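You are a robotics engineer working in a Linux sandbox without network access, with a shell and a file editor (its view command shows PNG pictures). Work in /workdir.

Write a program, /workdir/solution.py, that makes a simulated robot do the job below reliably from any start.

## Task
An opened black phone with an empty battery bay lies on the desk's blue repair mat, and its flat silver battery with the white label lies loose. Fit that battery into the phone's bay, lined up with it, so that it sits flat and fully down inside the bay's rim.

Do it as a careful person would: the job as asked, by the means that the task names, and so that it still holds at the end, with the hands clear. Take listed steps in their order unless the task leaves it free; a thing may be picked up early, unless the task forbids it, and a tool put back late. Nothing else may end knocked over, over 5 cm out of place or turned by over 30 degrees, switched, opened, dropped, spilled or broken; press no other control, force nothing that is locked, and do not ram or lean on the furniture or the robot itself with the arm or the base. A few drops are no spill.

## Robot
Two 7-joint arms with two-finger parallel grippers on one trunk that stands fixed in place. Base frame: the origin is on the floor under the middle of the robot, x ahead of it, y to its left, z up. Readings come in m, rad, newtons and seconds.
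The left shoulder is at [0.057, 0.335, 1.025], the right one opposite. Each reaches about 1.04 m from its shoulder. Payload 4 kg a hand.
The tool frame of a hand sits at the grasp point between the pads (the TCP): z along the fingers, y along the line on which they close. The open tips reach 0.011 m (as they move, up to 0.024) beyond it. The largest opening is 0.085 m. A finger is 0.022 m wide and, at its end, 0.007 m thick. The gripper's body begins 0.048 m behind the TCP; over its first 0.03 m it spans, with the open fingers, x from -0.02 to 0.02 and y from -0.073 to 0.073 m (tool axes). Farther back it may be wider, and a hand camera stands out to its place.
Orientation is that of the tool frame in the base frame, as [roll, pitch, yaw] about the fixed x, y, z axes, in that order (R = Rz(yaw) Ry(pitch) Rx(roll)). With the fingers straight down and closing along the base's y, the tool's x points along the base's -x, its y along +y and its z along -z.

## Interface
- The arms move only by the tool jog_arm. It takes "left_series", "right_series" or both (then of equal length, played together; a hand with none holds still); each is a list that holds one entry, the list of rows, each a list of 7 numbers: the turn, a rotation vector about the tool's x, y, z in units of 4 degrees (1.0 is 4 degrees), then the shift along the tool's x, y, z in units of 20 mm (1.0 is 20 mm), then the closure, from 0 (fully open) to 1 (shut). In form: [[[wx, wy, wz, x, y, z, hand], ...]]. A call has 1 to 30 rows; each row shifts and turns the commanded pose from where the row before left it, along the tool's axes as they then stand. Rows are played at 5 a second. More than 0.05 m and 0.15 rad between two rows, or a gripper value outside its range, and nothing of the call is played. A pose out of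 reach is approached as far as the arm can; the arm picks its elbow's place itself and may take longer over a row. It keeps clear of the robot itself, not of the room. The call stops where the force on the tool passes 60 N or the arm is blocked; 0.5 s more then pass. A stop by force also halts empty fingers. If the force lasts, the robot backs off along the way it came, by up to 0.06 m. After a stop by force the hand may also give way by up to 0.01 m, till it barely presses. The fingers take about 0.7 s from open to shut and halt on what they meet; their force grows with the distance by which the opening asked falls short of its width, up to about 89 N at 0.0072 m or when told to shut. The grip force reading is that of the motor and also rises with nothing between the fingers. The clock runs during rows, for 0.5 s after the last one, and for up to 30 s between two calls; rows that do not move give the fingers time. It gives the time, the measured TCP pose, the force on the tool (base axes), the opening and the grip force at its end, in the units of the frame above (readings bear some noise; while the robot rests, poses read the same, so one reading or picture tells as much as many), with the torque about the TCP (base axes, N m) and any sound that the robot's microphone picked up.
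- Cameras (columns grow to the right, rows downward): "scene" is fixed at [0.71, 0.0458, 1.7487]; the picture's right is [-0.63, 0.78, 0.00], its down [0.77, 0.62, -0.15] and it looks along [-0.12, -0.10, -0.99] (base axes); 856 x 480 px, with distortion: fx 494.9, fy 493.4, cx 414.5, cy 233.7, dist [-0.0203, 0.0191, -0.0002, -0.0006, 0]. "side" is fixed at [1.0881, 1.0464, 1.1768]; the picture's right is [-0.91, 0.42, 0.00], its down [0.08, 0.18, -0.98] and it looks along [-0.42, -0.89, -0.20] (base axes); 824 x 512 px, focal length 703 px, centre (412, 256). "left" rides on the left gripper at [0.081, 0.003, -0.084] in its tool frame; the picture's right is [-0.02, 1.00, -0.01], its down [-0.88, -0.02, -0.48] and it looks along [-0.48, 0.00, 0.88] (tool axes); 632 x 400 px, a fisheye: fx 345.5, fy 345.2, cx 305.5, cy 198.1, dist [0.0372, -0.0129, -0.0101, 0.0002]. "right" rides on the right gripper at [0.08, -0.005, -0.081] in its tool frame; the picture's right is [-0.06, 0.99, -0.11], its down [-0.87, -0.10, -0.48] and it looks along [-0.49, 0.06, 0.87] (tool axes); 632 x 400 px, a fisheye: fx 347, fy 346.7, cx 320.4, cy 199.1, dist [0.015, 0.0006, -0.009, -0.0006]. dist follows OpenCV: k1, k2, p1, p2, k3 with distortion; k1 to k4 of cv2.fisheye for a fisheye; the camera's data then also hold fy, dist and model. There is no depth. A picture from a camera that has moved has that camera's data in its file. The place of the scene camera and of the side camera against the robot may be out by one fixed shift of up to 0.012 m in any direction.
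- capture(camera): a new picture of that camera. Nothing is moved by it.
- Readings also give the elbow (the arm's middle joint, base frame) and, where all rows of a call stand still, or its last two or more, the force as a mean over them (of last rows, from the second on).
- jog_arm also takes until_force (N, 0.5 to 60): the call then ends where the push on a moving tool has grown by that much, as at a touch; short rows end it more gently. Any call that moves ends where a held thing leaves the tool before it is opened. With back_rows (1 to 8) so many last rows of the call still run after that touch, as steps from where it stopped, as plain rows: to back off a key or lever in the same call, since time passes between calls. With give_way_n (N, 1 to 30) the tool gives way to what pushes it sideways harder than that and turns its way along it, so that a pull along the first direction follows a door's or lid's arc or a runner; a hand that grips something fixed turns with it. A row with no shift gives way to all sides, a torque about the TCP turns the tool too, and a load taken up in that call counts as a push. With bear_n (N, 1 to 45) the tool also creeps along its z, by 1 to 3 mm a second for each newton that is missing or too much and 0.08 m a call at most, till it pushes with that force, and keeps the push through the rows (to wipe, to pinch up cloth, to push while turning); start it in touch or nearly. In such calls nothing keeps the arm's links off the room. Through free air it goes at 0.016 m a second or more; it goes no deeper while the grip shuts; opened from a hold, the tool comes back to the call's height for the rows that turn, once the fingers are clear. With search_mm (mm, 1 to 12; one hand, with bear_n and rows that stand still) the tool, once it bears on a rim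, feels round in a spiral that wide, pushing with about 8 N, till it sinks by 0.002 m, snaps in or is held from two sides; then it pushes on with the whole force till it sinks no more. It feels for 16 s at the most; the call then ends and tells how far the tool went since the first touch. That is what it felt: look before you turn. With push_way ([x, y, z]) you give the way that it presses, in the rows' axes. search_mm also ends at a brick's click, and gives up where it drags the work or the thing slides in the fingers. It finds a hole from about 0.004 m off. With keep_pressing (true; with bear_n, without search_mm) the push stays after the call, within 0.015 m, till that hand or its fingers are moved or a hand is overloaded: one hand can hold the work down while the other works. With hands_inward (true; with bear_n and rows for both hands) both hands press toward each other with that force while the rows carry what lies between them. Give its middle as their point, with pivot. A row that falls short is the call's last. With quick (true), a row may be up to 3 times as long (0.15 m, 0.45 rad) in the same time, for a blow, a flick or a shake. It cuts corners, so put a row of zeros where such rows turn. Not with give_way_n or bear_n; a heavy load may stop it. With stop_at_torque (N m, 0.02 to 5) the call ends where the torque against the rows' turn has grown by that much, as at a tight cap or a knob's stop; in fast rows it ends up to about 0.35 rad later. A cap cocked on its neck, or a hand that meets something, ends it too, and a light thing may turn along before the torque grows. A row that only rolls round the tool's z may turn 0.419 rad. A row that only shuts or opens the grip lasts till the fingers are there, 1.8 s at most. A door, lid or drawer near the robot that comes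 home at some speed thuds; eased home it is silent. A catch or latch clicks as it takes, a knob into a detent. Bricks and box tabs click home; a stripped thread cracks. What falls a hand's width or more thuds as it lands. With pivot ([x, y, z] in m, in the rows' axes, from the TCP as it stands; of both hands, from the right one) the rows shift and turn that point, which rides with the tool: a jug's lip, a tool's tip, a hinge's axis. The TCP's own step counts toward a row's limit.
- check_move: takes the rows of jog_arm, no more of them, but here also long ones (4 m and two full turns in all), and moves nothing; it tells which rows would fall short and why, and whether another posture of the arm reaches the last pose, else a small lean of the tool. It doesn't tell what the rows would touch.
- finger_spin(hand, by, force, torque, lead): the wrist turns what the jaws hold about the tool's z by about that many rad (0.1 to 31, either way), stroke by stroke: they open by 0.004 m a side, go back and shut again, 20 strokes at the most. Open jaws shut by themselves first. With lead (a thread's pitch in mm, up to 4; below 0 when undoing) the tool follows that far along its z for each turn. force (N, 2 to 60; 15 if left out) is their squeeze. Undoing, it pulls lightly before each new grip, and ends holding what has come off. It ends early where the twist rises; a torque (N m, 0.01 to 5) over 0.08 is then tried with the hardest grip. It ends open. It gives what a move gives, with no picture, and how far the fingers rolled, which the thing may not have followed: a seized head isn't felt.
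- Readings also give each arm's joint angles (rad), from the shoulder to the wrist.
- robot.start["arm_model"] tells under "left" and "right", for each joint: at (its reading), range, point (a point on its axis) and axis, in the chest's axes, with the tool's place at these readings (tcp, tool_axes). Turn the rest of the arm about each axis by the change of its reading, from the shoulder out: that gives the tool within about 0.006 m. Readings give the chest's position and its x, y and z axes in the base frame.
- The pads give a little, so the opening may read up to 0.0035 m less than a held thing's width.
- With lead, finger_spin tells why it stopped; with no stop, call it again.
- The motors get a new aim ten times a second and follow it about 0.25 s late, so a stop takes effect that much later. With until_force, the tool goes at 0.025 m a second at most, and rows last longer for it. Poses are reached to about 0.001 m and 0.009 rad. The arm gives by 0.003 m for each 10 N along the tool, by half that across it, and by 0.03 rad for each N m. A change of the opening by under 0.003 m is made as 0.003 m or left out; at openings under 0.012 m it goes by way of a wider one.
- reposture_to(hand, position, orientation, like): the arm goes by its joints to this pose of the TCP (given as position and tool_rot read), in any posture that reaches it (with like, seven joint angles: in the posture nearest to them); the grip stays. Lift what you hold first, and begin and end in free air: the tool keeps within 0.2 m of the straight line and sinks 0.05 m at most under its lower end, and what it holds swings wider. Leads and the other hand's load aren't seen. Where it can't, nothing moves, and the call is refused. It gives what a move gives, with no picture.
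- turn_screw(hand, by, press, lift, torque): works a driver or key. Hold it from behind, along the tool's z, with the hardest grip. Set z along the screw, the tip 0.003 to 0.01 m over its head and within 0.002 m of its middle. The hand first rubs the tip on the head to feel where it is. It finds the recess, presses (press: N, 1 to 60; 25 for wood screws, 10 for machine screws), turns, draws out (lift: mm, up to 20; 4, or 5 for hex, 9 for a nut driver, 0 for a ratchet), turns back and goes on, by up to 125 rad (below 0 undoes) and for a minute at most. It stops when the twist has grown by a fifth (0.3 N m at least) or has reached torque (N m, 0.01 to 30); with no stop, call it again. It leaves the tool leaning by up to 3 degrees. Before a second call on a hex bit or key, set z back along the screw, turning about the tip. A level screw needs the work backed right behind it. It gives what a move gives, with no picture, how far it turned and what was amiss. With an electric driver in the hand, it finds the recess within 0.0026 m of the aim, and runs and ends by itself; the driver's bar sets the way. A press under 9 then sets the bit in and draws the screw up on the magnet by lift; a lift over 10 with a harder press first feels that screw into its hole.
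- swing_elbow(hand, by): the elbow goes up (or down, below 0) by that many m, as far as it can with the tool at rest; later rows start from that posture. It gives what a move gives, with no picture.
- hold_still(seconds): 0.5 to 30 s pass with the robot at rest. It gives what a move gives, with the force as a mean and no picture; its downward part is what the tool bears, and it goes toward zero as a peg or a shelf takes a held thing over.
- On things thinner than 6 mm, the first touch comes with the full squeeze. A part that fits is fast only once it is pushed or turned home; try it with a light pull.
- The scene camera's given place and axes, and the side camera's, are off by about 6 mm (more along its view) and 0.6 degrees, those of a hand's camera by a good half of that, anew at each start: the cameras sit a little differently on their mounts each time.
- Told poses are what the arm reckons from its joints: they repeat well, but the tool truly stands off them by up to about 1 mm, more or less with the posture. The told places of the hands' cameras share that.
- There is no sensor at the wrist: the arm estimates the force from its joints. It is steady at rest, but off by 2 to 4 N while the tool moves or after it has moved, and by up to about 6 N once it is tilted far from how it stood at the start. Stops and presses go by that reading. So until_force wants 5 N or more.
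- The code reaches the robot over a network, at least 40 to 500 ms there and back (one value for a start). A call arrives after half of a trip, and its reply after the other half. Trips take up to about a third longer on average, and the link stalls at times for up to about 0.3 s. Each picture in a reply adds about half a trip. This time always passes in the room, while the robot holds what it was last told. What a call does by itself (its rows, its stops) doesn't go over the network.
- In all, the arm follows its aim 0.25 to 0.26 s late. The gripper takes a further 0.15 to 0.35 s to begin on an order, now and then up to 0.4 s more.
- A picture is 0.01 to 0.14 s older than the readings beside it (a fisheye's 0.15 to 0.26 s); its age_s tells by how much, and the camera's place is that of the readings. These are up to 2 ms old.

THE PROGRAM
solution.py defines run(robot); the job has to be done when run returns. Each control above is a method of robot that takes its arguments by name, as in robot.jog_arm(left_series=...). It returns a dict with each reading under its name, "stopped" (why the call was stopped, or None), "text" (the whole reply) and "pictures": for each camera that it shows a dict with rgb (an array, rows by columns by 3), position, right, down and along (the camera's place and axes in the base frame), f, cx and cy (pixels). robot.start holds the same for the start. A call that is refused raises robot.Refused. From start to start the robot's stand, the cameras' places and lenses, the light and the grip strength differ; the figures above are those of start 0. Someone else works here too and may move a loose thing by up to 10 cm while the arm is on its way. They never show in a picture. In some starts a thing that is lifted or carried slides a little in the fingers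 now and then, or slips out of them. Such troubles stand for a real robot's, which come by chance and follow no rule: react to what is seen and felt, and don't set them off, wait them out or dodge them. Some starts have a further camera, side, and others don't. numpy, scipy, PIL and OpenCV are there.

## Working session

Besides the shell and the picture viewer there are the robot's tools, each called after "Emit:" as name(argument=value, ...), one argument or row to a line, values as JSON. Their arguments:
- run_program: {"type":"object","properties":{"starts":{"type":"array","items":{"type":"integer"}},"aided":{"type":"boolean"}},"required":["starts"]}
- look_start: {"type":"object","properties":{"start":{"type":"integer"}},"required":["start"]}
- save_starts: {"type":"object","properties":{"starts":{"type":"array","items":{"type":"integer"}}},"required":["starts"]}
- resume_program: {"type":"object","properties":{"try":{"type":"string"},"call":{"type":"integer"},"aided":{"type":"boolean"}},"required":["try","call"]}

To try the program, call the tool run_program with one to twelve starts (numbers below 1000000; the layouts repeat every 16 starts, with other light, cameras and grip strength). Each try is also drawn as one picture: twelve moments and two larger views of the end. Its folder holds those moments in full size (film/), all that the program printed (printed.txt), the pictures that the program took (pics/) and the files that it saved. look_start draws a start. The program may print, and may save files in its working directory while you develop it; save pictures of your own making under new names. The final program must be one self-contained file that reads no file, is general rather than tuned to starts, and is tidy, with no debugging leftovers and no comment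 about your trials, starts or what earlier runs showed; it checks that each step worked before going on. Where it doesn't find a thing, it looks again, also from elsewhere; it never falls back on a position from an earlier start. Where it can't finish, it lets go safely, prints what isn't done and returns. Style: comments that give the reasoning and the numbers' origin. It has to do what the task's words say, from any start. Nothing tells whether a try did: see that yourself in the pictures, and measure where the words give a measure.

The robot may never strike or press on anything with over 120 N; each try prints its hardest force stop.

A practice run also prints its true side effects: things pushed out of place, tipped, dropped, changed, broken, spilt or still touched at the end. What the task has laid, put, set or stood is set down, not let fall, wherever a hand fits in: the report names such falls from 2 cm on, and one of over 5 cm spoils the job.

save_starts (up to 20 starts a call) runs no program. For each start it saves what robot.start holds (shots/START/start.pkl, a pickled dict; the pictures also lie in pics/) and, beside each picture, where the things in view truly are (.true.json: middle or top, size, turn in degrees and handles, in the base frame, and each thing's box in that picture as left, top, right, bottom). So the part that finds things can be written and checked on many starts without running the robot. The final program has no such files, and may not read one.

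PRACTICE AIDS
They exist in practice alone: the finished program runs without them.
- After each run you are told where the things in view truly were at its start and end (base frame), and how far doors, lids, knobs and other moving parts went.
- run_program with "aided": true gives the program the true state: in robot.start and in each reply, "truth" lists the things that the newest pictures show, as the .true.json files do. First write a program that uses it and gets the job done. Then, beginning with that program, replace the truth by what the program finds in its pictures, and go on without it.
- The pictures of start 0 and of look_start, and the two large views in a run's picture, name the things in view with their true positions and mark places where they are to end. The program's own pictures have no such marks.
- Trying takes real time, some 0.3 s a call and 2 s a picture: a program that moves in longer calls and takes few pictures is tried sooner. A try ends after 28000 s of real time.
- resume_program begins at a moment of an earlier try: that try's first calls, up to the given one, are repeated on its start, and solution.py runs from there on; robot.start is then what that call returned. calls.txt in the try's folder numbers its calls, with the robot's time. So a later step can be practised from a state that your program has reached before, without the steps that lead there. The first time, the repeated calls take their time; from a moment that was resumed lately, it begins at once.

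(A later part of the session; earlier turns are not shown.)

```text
truly, at the end (base frame, m): old phone battery middle [0.666, -0.039, 0.846], turned -134.0 degrees; phone's battery bay top [0.666, -0.039, 0.843], turned -134.0 degrees; opened phone middle [0.674, -0.031, 0.846], turned -134.0 degrees; yellow-capped screwdriver middle [0.607, -0.135, 0.845], turned 158.0 degrees; cased phone middle [0.819, -0.123, 0.921], turned -132.0 degrees; bamboo toothbrush middle [0.644, -0.167, 0.848], turned -16.0 degrees; green screwdriver middle [0.641, -0.178, 0.845], turned 162.0 degrees; silicone repair mat middle [0.832, -0.052, 0.843], turned -133.0 degrees; column clamp knob middle [0.851, -0.187, 1.01], turned to 0.0 degrees (shut 0.0, open 90.0); bubble wrap sleeve middle [0.908, -0.041, 0.899], its own corners [[0.862, 0.021, 0.843], [0.84, -0.079, 0.843], [0.951, -0.104, 0.958], [0.972, -0.003, 0.958]], 76% lying open; front camera module middle [0.744, -0.238, 0.843], turned -84.0 degrees; microscope focus block middle [0.902, -0.131, 1.032], slid to -0.0003 (shut -0.091, open 0.107); focus knob middle [0.913, -0.12, 1.009], turned to -9.0 degrees (shut -108.0, open 360.0); long paper cutting middle [0.61, -0.258, 0.839], its own corners [[0.606, -0.217, 0.837], [0.591, -0.295, 0.841], [0.603, -0.293, 0.84], [0.626, -0.233, 0.837]], 100% lying open; SIM card middle [0.751, -0.254, 0.841], turned -112.0 degrees; curved paper cutting middle [0.518, -0.209, 0.84], its own corners [[0.503, -0.198, 0.84], [0.499, -0.2, 0.84], [0.529, -0.228, 0.84], [0.538, -0.215, 0.84]], 100% lying open
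truly, parts that move: mouse wheel turns from 0 (shut) to 360 (open) degrees: -0 at the start, -0 to -0 on the way, -0 at the end; column clamp knob turns from 0 (shut) to 90 (open) degrees: 0 at the start, 0 to 0 on the way, 0 at the end; microscope focus block slides from -91 (shut) to 107 (open) mm: -0.1 at the start, -0.3 to -0.1 on the way, -0.3 at the end; focus knob turns from -108 (shut) to 360 (open) degrees: -2.9 at the start, -9 to -2.9 on the way, -9 at the end; left desk drawer slides from 0 (shut) to 330 (open) mm: 0 at the start, 0 to 0 on the way, 0 at the end
The battery sits flat and fully down in the phone's bay.

start 13577: the program ran to its end; ended at 70 s after 33 calls; force stops 0; side effects: none; picture: runs/022_start13577/film.png
truly, at the start (base frame, m): old phone battery middle [0.824, -0.029, 0.75], turned -140.0 degrees; phone's battery bay top [0.693, -0.095, 0.749], turned -140.0 degrees; mouse wheel middle [0.532, -0.334, 0.765], turned to -0.0 degrees (shut 0.0, open 360.0); computer mouse middle [0.516, -0.316, 0.762], turned -136.0 degrees; mouse pad middle [0.513, -0.345, 0.745], turned -140.0 degrees; curved paper cutting middle [0.544, -0.234, 0.747], its own corners [[0.532, -0.222, 0.747], [0.528, -0.224, 0.747], [0.552, -0.252, 0.747], [0.562, -0.241, 0.747]], 100% lying open; pointed paper cutting middle [0.565, -0.336, 0.747], its own corners [[0.556, -0.324, 0.747], [0.547, -0.333, 0.747], [0.577, -0.344, 0.747], [0.577, -0.343, 0.747]], 100% lying open; plastic pry sheet middle [0.579, -0.276, 0.747], its own corners [[0.585, -0.245, 0.747], [0.549, -0.273, 0.747], [0.591, -0.318, 0.747], [0.619, -0.283, 0.747]], 100% lying open; long paper cutting middle [0.622, -0.286, 0.746], its own corners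 [[0.623, -0.249, 0.744], [0.601, -0.318, 0.747], [0.612, -0.317, 0.747], [0.639, -0.265, 0.744]], 100% lying open; yellow-capped screwdriver middle [0.631, -0.175, 0.751], turned 152.0 degrees; mouse cord middle [0.53, -0.481, 0.752]; green screwdriver middle [0.657, -0.218, 0.751], turned 156.0 degrees; bamboo toothbrush middle [0.662, -0.208, 0.754], turned -22.0 degrees; laptop's AltGr key middle [0.653, -0.512, 0.815], slid to -0.0 (shut 0.0, open 0.001); laptop's Menu key middle [0.638, -0.525, 0.815], slid to -0.0 (shut 0.0, open 0.001); laptop's Del key middle [0.622, -0.538, 0.815], slid to -0.0 (shut 0.0, open 0.001)
truly, at the end (base frame, m): old phone battery middle [0.693, -0.095, 0.752], turned -140.0 degrees; phone's battery bay top [0.694, -0.095, 0.749], turned -140.0 degrees; opened phone middle [0.702, -0.088, 0.752], turned -140.0 degrees; yellow-capped screwdriver middle [0.631, -0.175, 0.751], turned 152.0 degrees; cased phone middle [0.823, -0.185, 0.819], turned -138.0 degrees; bamboo toothbrush middle [0.662, -0.208, 0.754], turned -22.0 degrees; green screwdriver middle [0.657, -0.218, 0.751], turned 156.0 degrees; silicone repair mat middle [0.841, -0.122, 0.749], turned -139.0 degrees; column clamp knob middle [0.845, -0.245, 0.9], turned to 0.0 degrees (shut 0.0, open 90.0); microscope focus block middle [0.897, -0.2, 0.92], slid to -0.0003 (shut -0.082, open 0.096); bubble wrap sleeve middle [0.91, -0.12, 0.8], its own corners [[0.875, -0.06, 0.749], [0.846, -0.147, 0.749], [0.943, -0.18, 0.853], [0.972, -0.092, 0.854]], 77% lying open; focus knob middle [0.908, -0.191, 0.899], turned to -3.6 degrees (shut -108.0, open 360.0); front camera module middle [0.745, -0.281, 0.749], turned -90.0 degrees; long paper cutting middle [0.622, -0.286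, 0.746], its own corners [[0.623, -0.249, 0.744], [0.601, -0.318, 0.747], [0.612, -0.317, 0.747], [0.639, -0.265, 0.744]], 100% lying open; curved paper cutting middle [0.544, -0.234, 0.747], its own corners [[0.532, -0.222, 0.747], [0.528, -0.224, 0.747], [0.552, -0.252, 0.747], [0.562, -0.241, 0.747]], 100% lying open; flux bottle cap middle [0.91, -0.191, 0.795], turned -140.0 degrees
truly, parts that move: mouse wheel turns from 0 (shut) to 360 (open) degrees: -0 at the start, -0 to -0 on the way, -0 at the end; laptop's AltGr key slides from 0 (shut) to 1 (open) mm: -0 at the start, -0 to -0 on the way, -0 at the end; laptop's Menu key slides from 0 (shut) to 1 (open) mm: -0 at the start, -0 to -0 on the way, -0 at the end; laptop's Del key slides from 0 (shut) to 1 (open) mm: -0 at the start, -0 to -0 on the way, -0 at the end; column clamp knob turns from 0 (shut) to 90 (open) degrees: 0 at the start, 0 to 0 on the way, 0 at the end; microscope focus block slides from -82 (shut) to 96 (open) mm: -0.1 at the start, -0.3 to -0.1 on the way, -0.3 at the end; focus knob turns from -108 (shut) to 360 (open) degrees: -3.3 at the start, -3.6 to -3.3 on the way, -3.6 at the end; left desk drawer slides from 0 (shut) to 299 (open) mm: 0 at the start, 0 to 0 on the way, 0 at the end
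The battery sits flat and fully down in the phone's bay.

start 97530: the program ran to its end; ended at 88 s after 39 calls; force stops 0; side effects: none; picture: runs/022_start97530/film.png
truly, at the start (base frame, m): old phone battery middle [0.805, 0.016, 0.753], turned -134.0 degrees; phone's battery bay top [0.683, -0.062, 0.753], turned -134.0 degrees; curved paper cutting middle [0.55, -0.214, 0.751], its own corners [[0.537, -0.204, 0.751], [0.533, -0.206, 0.751], [0.56, -0.231, 0.751], [0.568, -0.22, 0.751]], 100% lying open; computer mouse middle [0.531, -0.299, 0.766], turned -130.0 degrees; plastic pry sheet middle [0.589, -0.252, 0.751], its own corners [[0.592, -0.222, 0.751], [0.559, -0.252, 0.751], [0.605, -0.292, 0.751], [0.629, -0.255, 0.751]], 100% lying open; yellow-capped screwdriver middle [0.63, -0.148, 0.755], turned 158.0 degrees; long paper cutting middle [0.632, -0.258, 0.75], its own corners [[0.63, -0.221, 0.748], [0.615, -0.292, 0.751], [0.626, -0.29, 0.751], [0.647, -0.236, 0.748]], 100% lying open; pointed paper cutting middle [0.581, -0.313, 0.751], its own corners [[0.571, -0.302, 0.751], [0.563, -0.312, 0.751], [0.594, -0.32, 0.751], [0.594, -0.318, 0.751]], 100% lying open; mouse pad middle [0.531, -0.327, 0.749], turned -134.0 degrees; bamboo toothbrush middle [0.664, -0.177, 0.757], turned -16.0 degrees; green screwdriver middle [0.66, -0.187, 0.755], turned 161.0 degrees; opened phone middle [0.69, -0.055, 0.756], turned -134.0 degrees; column clamp knob middle [0.848, -0.195, 0.903], turned to 0.0 degrees (shut 0.0, open 90.0); front camera module middle [0.753, -0.24, 0.753], turned -84.0 degrees; cased phone middle [0.82, -0.138, 0.822], turned -132.0 degrees; SIM card middle [0.759, -0.255, 0.751], turned -112.0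 degrees
truly, at the end (base frame, m): old phone battery middle [0.683, -0.061, 0.756], turned -134.0 degrees; phone's battery bay top [0.683, -0.063, 0.753], turned -134.0 degrees; opened phone middle [0.69, -0.055, 0.756], turned -134.0 degrees; yellow-capped screwdriver middle [0.63, -0.148, 0.755], turned 158.0 degrees; cased phone middle [0.82, -0.138, 0.822], turned -132.0 degrees; bamboo toothbrush middle [0.664, -0.177, 0.757], turned -16.0 degrees; green screwdriver middle [0.66, -0.187, 0.755], turned 161.0 degrees; silicone repair mat middle [0.832, -0.074, 0.753], turned -133.0 degrees; column clamp knob middle [0.848, -0.195, 0.902], turned to 0.0 degrees (shut 0.0, open 90.0); microscope focus block middle [0.895, -0.145, 0.922], slid to -0.0006 (shut -0.081, open 0.095); focus knob middle [0.904, -0.135, 0.901], turned to -21.7 degrees (shut -108.0, open 360.0); bubble wrap sleeve middle [0.899, -0.065, 0.803], its own corners [[0.859, -0.009, 0.753], [0.839, -0.098, 0.752], [0.938, -0.121, 0.856], [0.957, -0.031, 0.856]], 77% lying open; front camera module middle [0.753, -0.24, 0.753], turned -84.0 degrees; long paper cutting middle [0.632, -0.258, 0.75], its own corners [[0.63, -0.221, 0.748], [0.615, -0.292, 0.751], [0.626, -0.29, 0.751], [0.647, -0.236, 0.748]], 100% lying open; curved paper cutting middle [0.55, -0.214, 0.751], its own corners [[0.537, -0.204, 0.751], [0.533, -0.206, 0.751], [0.56, -0.231, 0.751], [0.568, -0.22, 0.751]], 100% lying open; SIM card middle [0.759, -0.255, 0.751], turned -112.0 degrees
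truly, parts that move: column clamp knob turns from 0 (shut) to 90 (open) degrees: 0 at the start, 0 to 0 on the way, 0 at the end; microscope focus block slides from -81 (shut) to 95 (open) mm: -0.1 at the start, -0.6 to -0.1 on the way, -0.6 at the end; focus knob turns from -108 (shut) to 360 (open) degrees: -4.7 at the start, -21.7 to -4.7 on the way, -21.7 at the end; left desk drawer slides from 0 (shut) to 296 (open) mm: 0 at the start, 0 to 0 on the way, 0 at the end
Looking again, as the arm stopped in row 10 (right hand): the held thing left the tool; the commanded pose is now the measured one.
The battery sits flat and fully down in the phone's bay.

start 86427: the program ran to its end; ended at 89 s after 44 calls; force stops 0; side effects: none; picture: runs/022_start86427/film.png
truly, at the start (base frame, m): old phone battery middle [0.593, 0.59, 0.727], turned -96.0 degrees; phone's battery bay top [0.547, 0.457, 0.727], turned -96.0 degrees; opened phone middle [0.548, 0.467, 0.73], turned -96.0 degrees; computer mouse middle [0.573, 0.185, 0.739], turned -92.0 degrees; mouse pad middle [0.59, 0.163, 0.723], turned -96.0 degrees; mouse wheel middle [0.596, 0.184, 0.742], turned to -0.0 degrees (shut 0.0, open 360.0); yellow-capped screwdriver middle [0.558, 0.359, 0.729], turned -163.0 degrees; cased phone middle [0.697, 0.482, 0.795], turned -94.0 degrees; silicone repair mat middle [0.667, 0.538, 0.727], turned -94.0 degrees; glass dish middle [0.644, -0.102, 0.735], turned -96.0 degrees; alcohol bottle cap middle [0.659, 0.769, 0.88], turned -6.0 degrees; curved paper cutting middle [0.537, 0.261, 0.725], its own corners [[0.521, 0.261, 0.725], [0.519, 0.257, 0.725], [0.555, 0.254, 0.725], [0.554, 0.268, 0.725]], 100% lying open; bamboo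 toothbrush middle [0.601, 0.358, 0.731], turned 23.0 degrees; pointed paper cutting middle [0.62, 0.204, 0.725], its own corners [[0.606, 0.207, 0.725], [0.606, 0.194, 0.725], [0.634, 0.207, 0.725], [0.633, 0.208, 0.725]], 100% lying open; microscope focus block middle [0.758, 0.521, 0.892], slid to -0.0001 (shut -0.079, open 0.093); bubble wrap sleeve middle [0.713, 0.585, 0.776], its own corners [[0.649, 0.603, 0.726], [0.687, 0.523, 0.726], [0.776, 0.566, 0.827], [0.737, 0.646, 0.827]], 77% lying open
truly, at the end (base frame, m): old phone battery middle [0.547, 0.457, 0.73], turned -95.0 degrees; phone's battery bay top [0.547, 0.456, 0.727], turned -96.0 degrees; opened phone middle [0.548, 0.466, 0.73], turned -96.0 degrees; cased phone middle [0.697, 0.482, 0.795], turned -94.0 degrees; yellow-capped screwdriver middle [0.558, 0.359, 0.729], turned -163.0 degrees; bamboo toothbrush middle [0.601, 0.358, 0.731], turned 23.0 degrees; green screwdriver middle [0.604, 0.348, 0.728], turned -160.0 degrees; silicone repair mat middle [0.667, 0.538, 0.727], turned -94.0 degrees; column clamp knob middle [0.753, 0.455, 0.872], turned to 0.0 degrees (shut 0.0, open 90.0); microscope focus block middle [0.758, 0.521, 0.891], slid to -0.0006 (shut -0.079, open 0.093); focus knob middle [0.759, 0.535, 0.871], turned to -6.2 degrees (shut -108.0, open 360.0); bubble wrap sleeve middle [0.713, 0.585, 0.776], its own corners [[0.649, 0.603, 0.726], [0.687, 0.523, 0.726], [0.776, 0.566, 0.827], [0.737, 0.646, 0.827]], 77% lying open; front camera module middle [0.707, 0.363, 0.727], turned -46.0 degrees; long paper cutting middle [0.626, 0.277, 0.724], its own corners [[0.602, 0.303, 0.722], [0.633, 0.241, 0.725], [0.64, 0.249, 0.725], [0.624, 0.303, 0.722]], 100% lying open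; curved paper cutting middle [0.537, 0.261, 0.725], its own corners [[0.521, 0.261, 0.725], [0.519, 0.257, 0.725], [0.555, 0.254, 0.725], [0.554, 0.268, 0.725]], 100% lying open; flux bottle cap middle [0.761, 0.536, 0.775], turned -96.0 degrees
truly, parts that move: mouse wheel turns from 0 (shut) to 360 (open) degrees: -0 at the start, -0 to -0 on the way, -0 at the end; microscope focus block slides from -79 (shut) to 93 (open) mm: -0.1 at the start, -0.6 to -0.1 on the way, -0.6 at the end; column clamp knob turns from 0 (shut) to 90 (open) degrees: 0 at the start, 0 to 0 on the way, 0 at the end; focus knob turns from -108 (shut) to 360 (open) degrees: -3.4 at the start, -6.2 to -3.4 on the way, -6.2 at the end; left desk drawer slides from 0 (shut) to 287 (open) mm: 0 at the start, 0 to 0 on the way, 0 at the end
Looking again, as the arm stopped in row 10 (left hand): the held thing left the tool; the commanded pose is now the measured one.
The battery sits flat and fully down in the phone's bay.
```

```bash
cd /workdir && ls -la solution.py && wc -l solution.py && python3 -m py_compile solution.py && echo compiled && ls -d runs/022_* && ls runs/022_start97530 && grep -nE "open\(|pickle|imwrite|\.save\(|truth|np\.load" solution.py; for d in runs/022_*; do echo "== $d"; tail -n 4 $d/printed.txt; if [ -f $d/solution.py ]; then cmp $d/solution.py solution.py && echo same; fi; done
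```

```text
-rw-r--r-- 1 agent agent 44066 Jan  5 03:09 solution.py
902 solution.py
compiled
runs/022_start123456
runs/022_start13577
runs/022_start234561
runs/022_start24680
runs/022_start345618
runs/022_start456787
runs/022_start567892
runs/022_start678901
runs/022_start789014
runs/022_start86427
runs/022_start890119
runs/022_start97530
calls.txt
film
film.png
pics
printed.txt
solution.py
== runs/022_start123456
The battery sits flat and fully down in the phone's bay.
same
== runs/022_start13577
The battery sits flat and fully down in the phone's bay.
same
== runs/022_start234561
The battery sits flat and fully down in the phone's bay.
same
== runs/022_start24680
The battery sits flat and fully down in the phone's bay.
same
== runs/022_start345618
The battery sits flat and fully down in the phone's bay.
same
== runs/022_start456787
The battery sits flat and fully down in the phone's bay.
same
== runs/022_start567892
The battery sits flat and fully down in the phone's bay.
same
== runs/022_start678901
The battery sits flat and fully down in the phone's bay.
same
== runs/022_start789014
Looking again, as the arm stopped in row 5 (right hand): the held thing left the tool; the commanded pose is now the measured one.
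The battery sits flat and fully down in the phone's bay.
same
== runs/022_start86427
Looking again, as the arm stopped in row 10 (left hand): the held thing left the tool; the commanded pose is now the measured one.
The battery sits flat and fully down in the phone's bay.
same
== runs/022_start890119
Looking again, as the arm stopped in row 4 (left hand): the held thing left the tool; the commanded pose is now the measured one.
The battery sits flat and fully down in the phone's bay.
same
== runs/022_start97530
Looking again, as the arm stopped in row 10 (right hand): the held thing left the tool; the commanded pose is now the measured one.
The battery sits flat and fully down in the phone's bay.
same
```

View /workdir/runs/022_start97530/film.png

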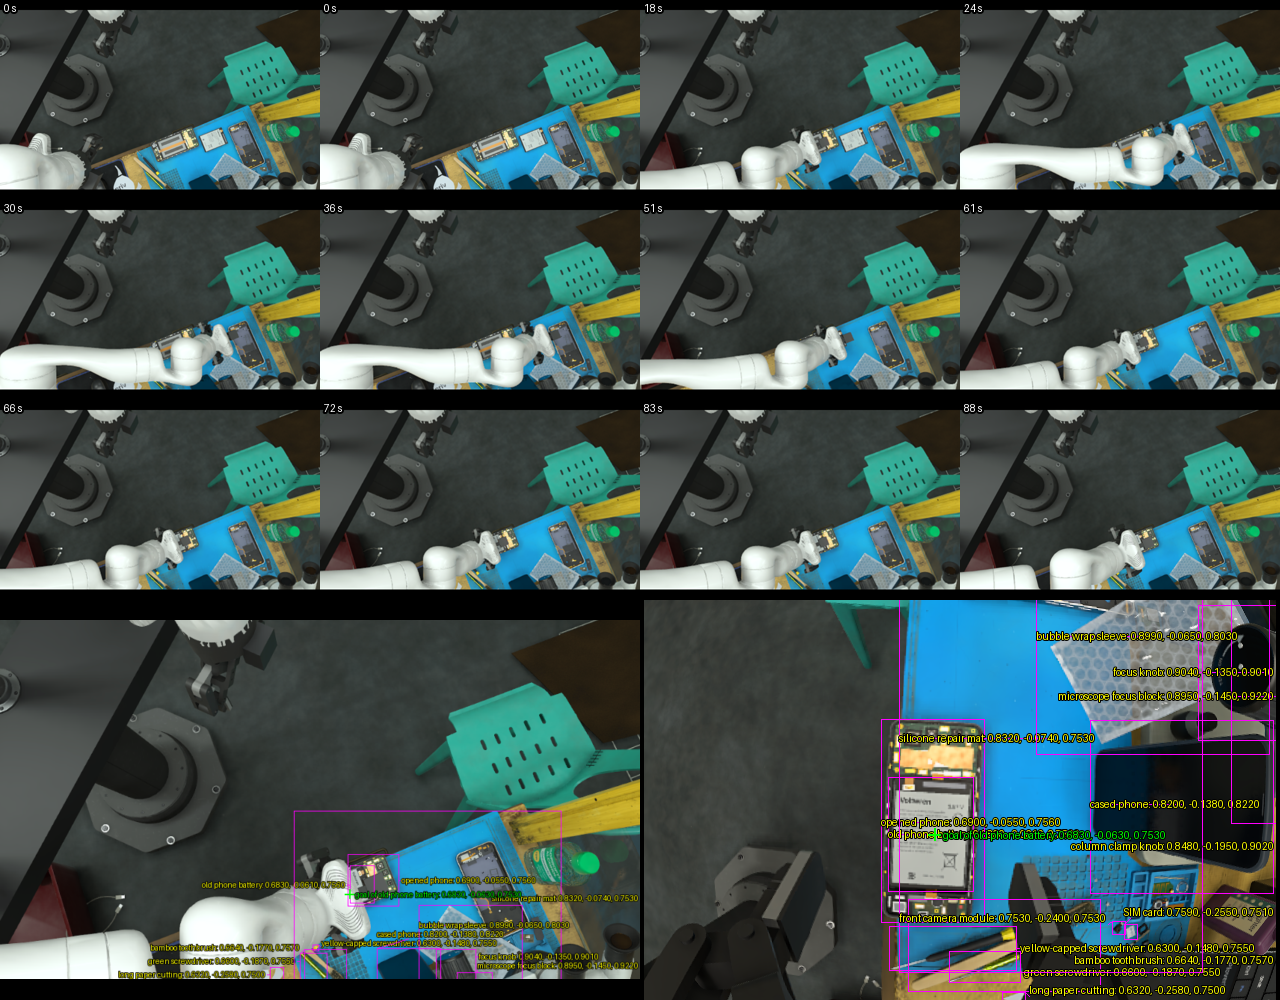

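View /workdir/runs/022_start86427/film.png

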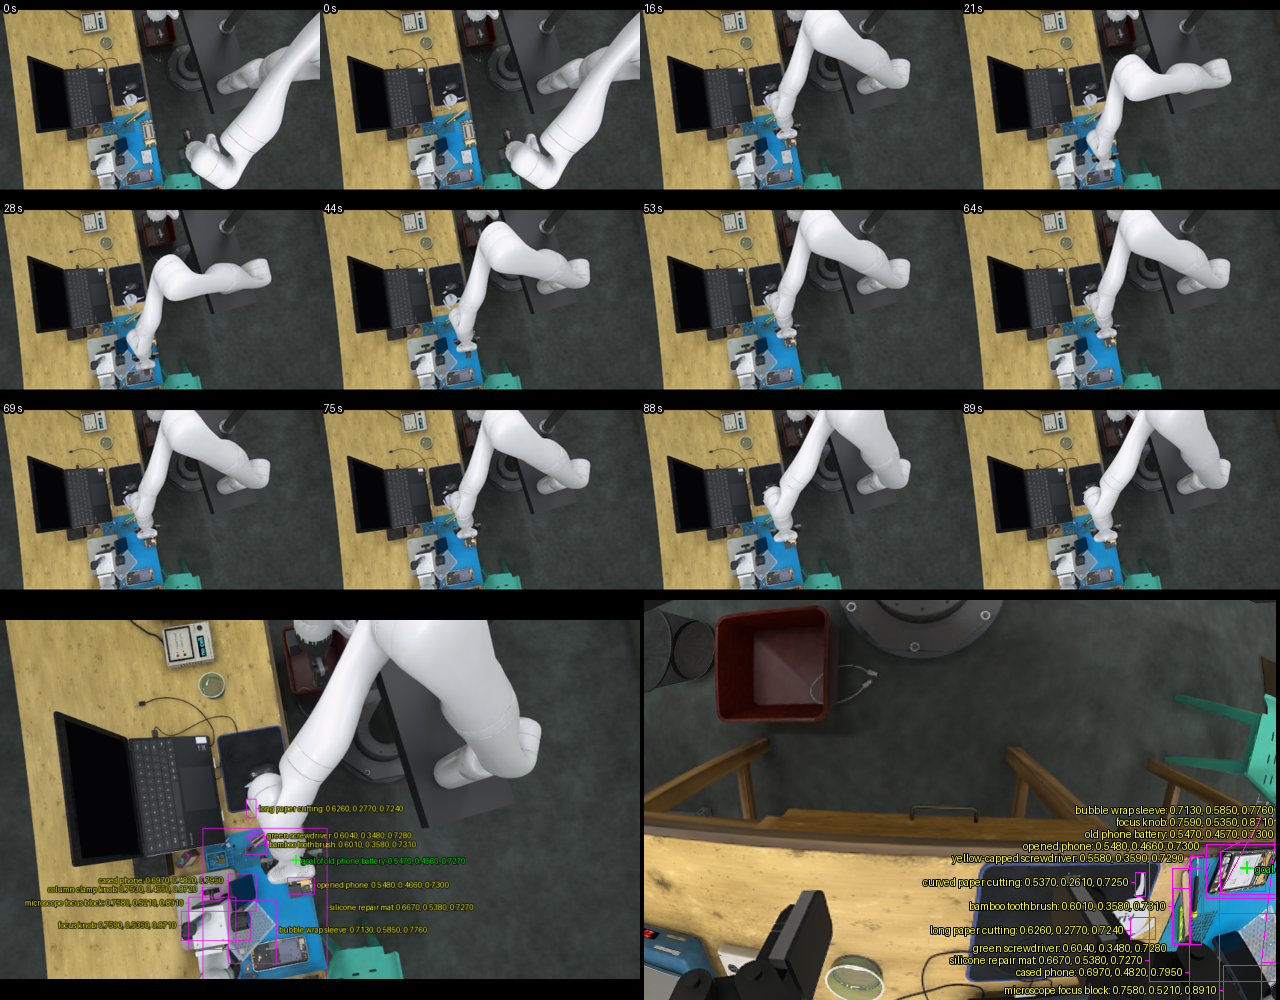

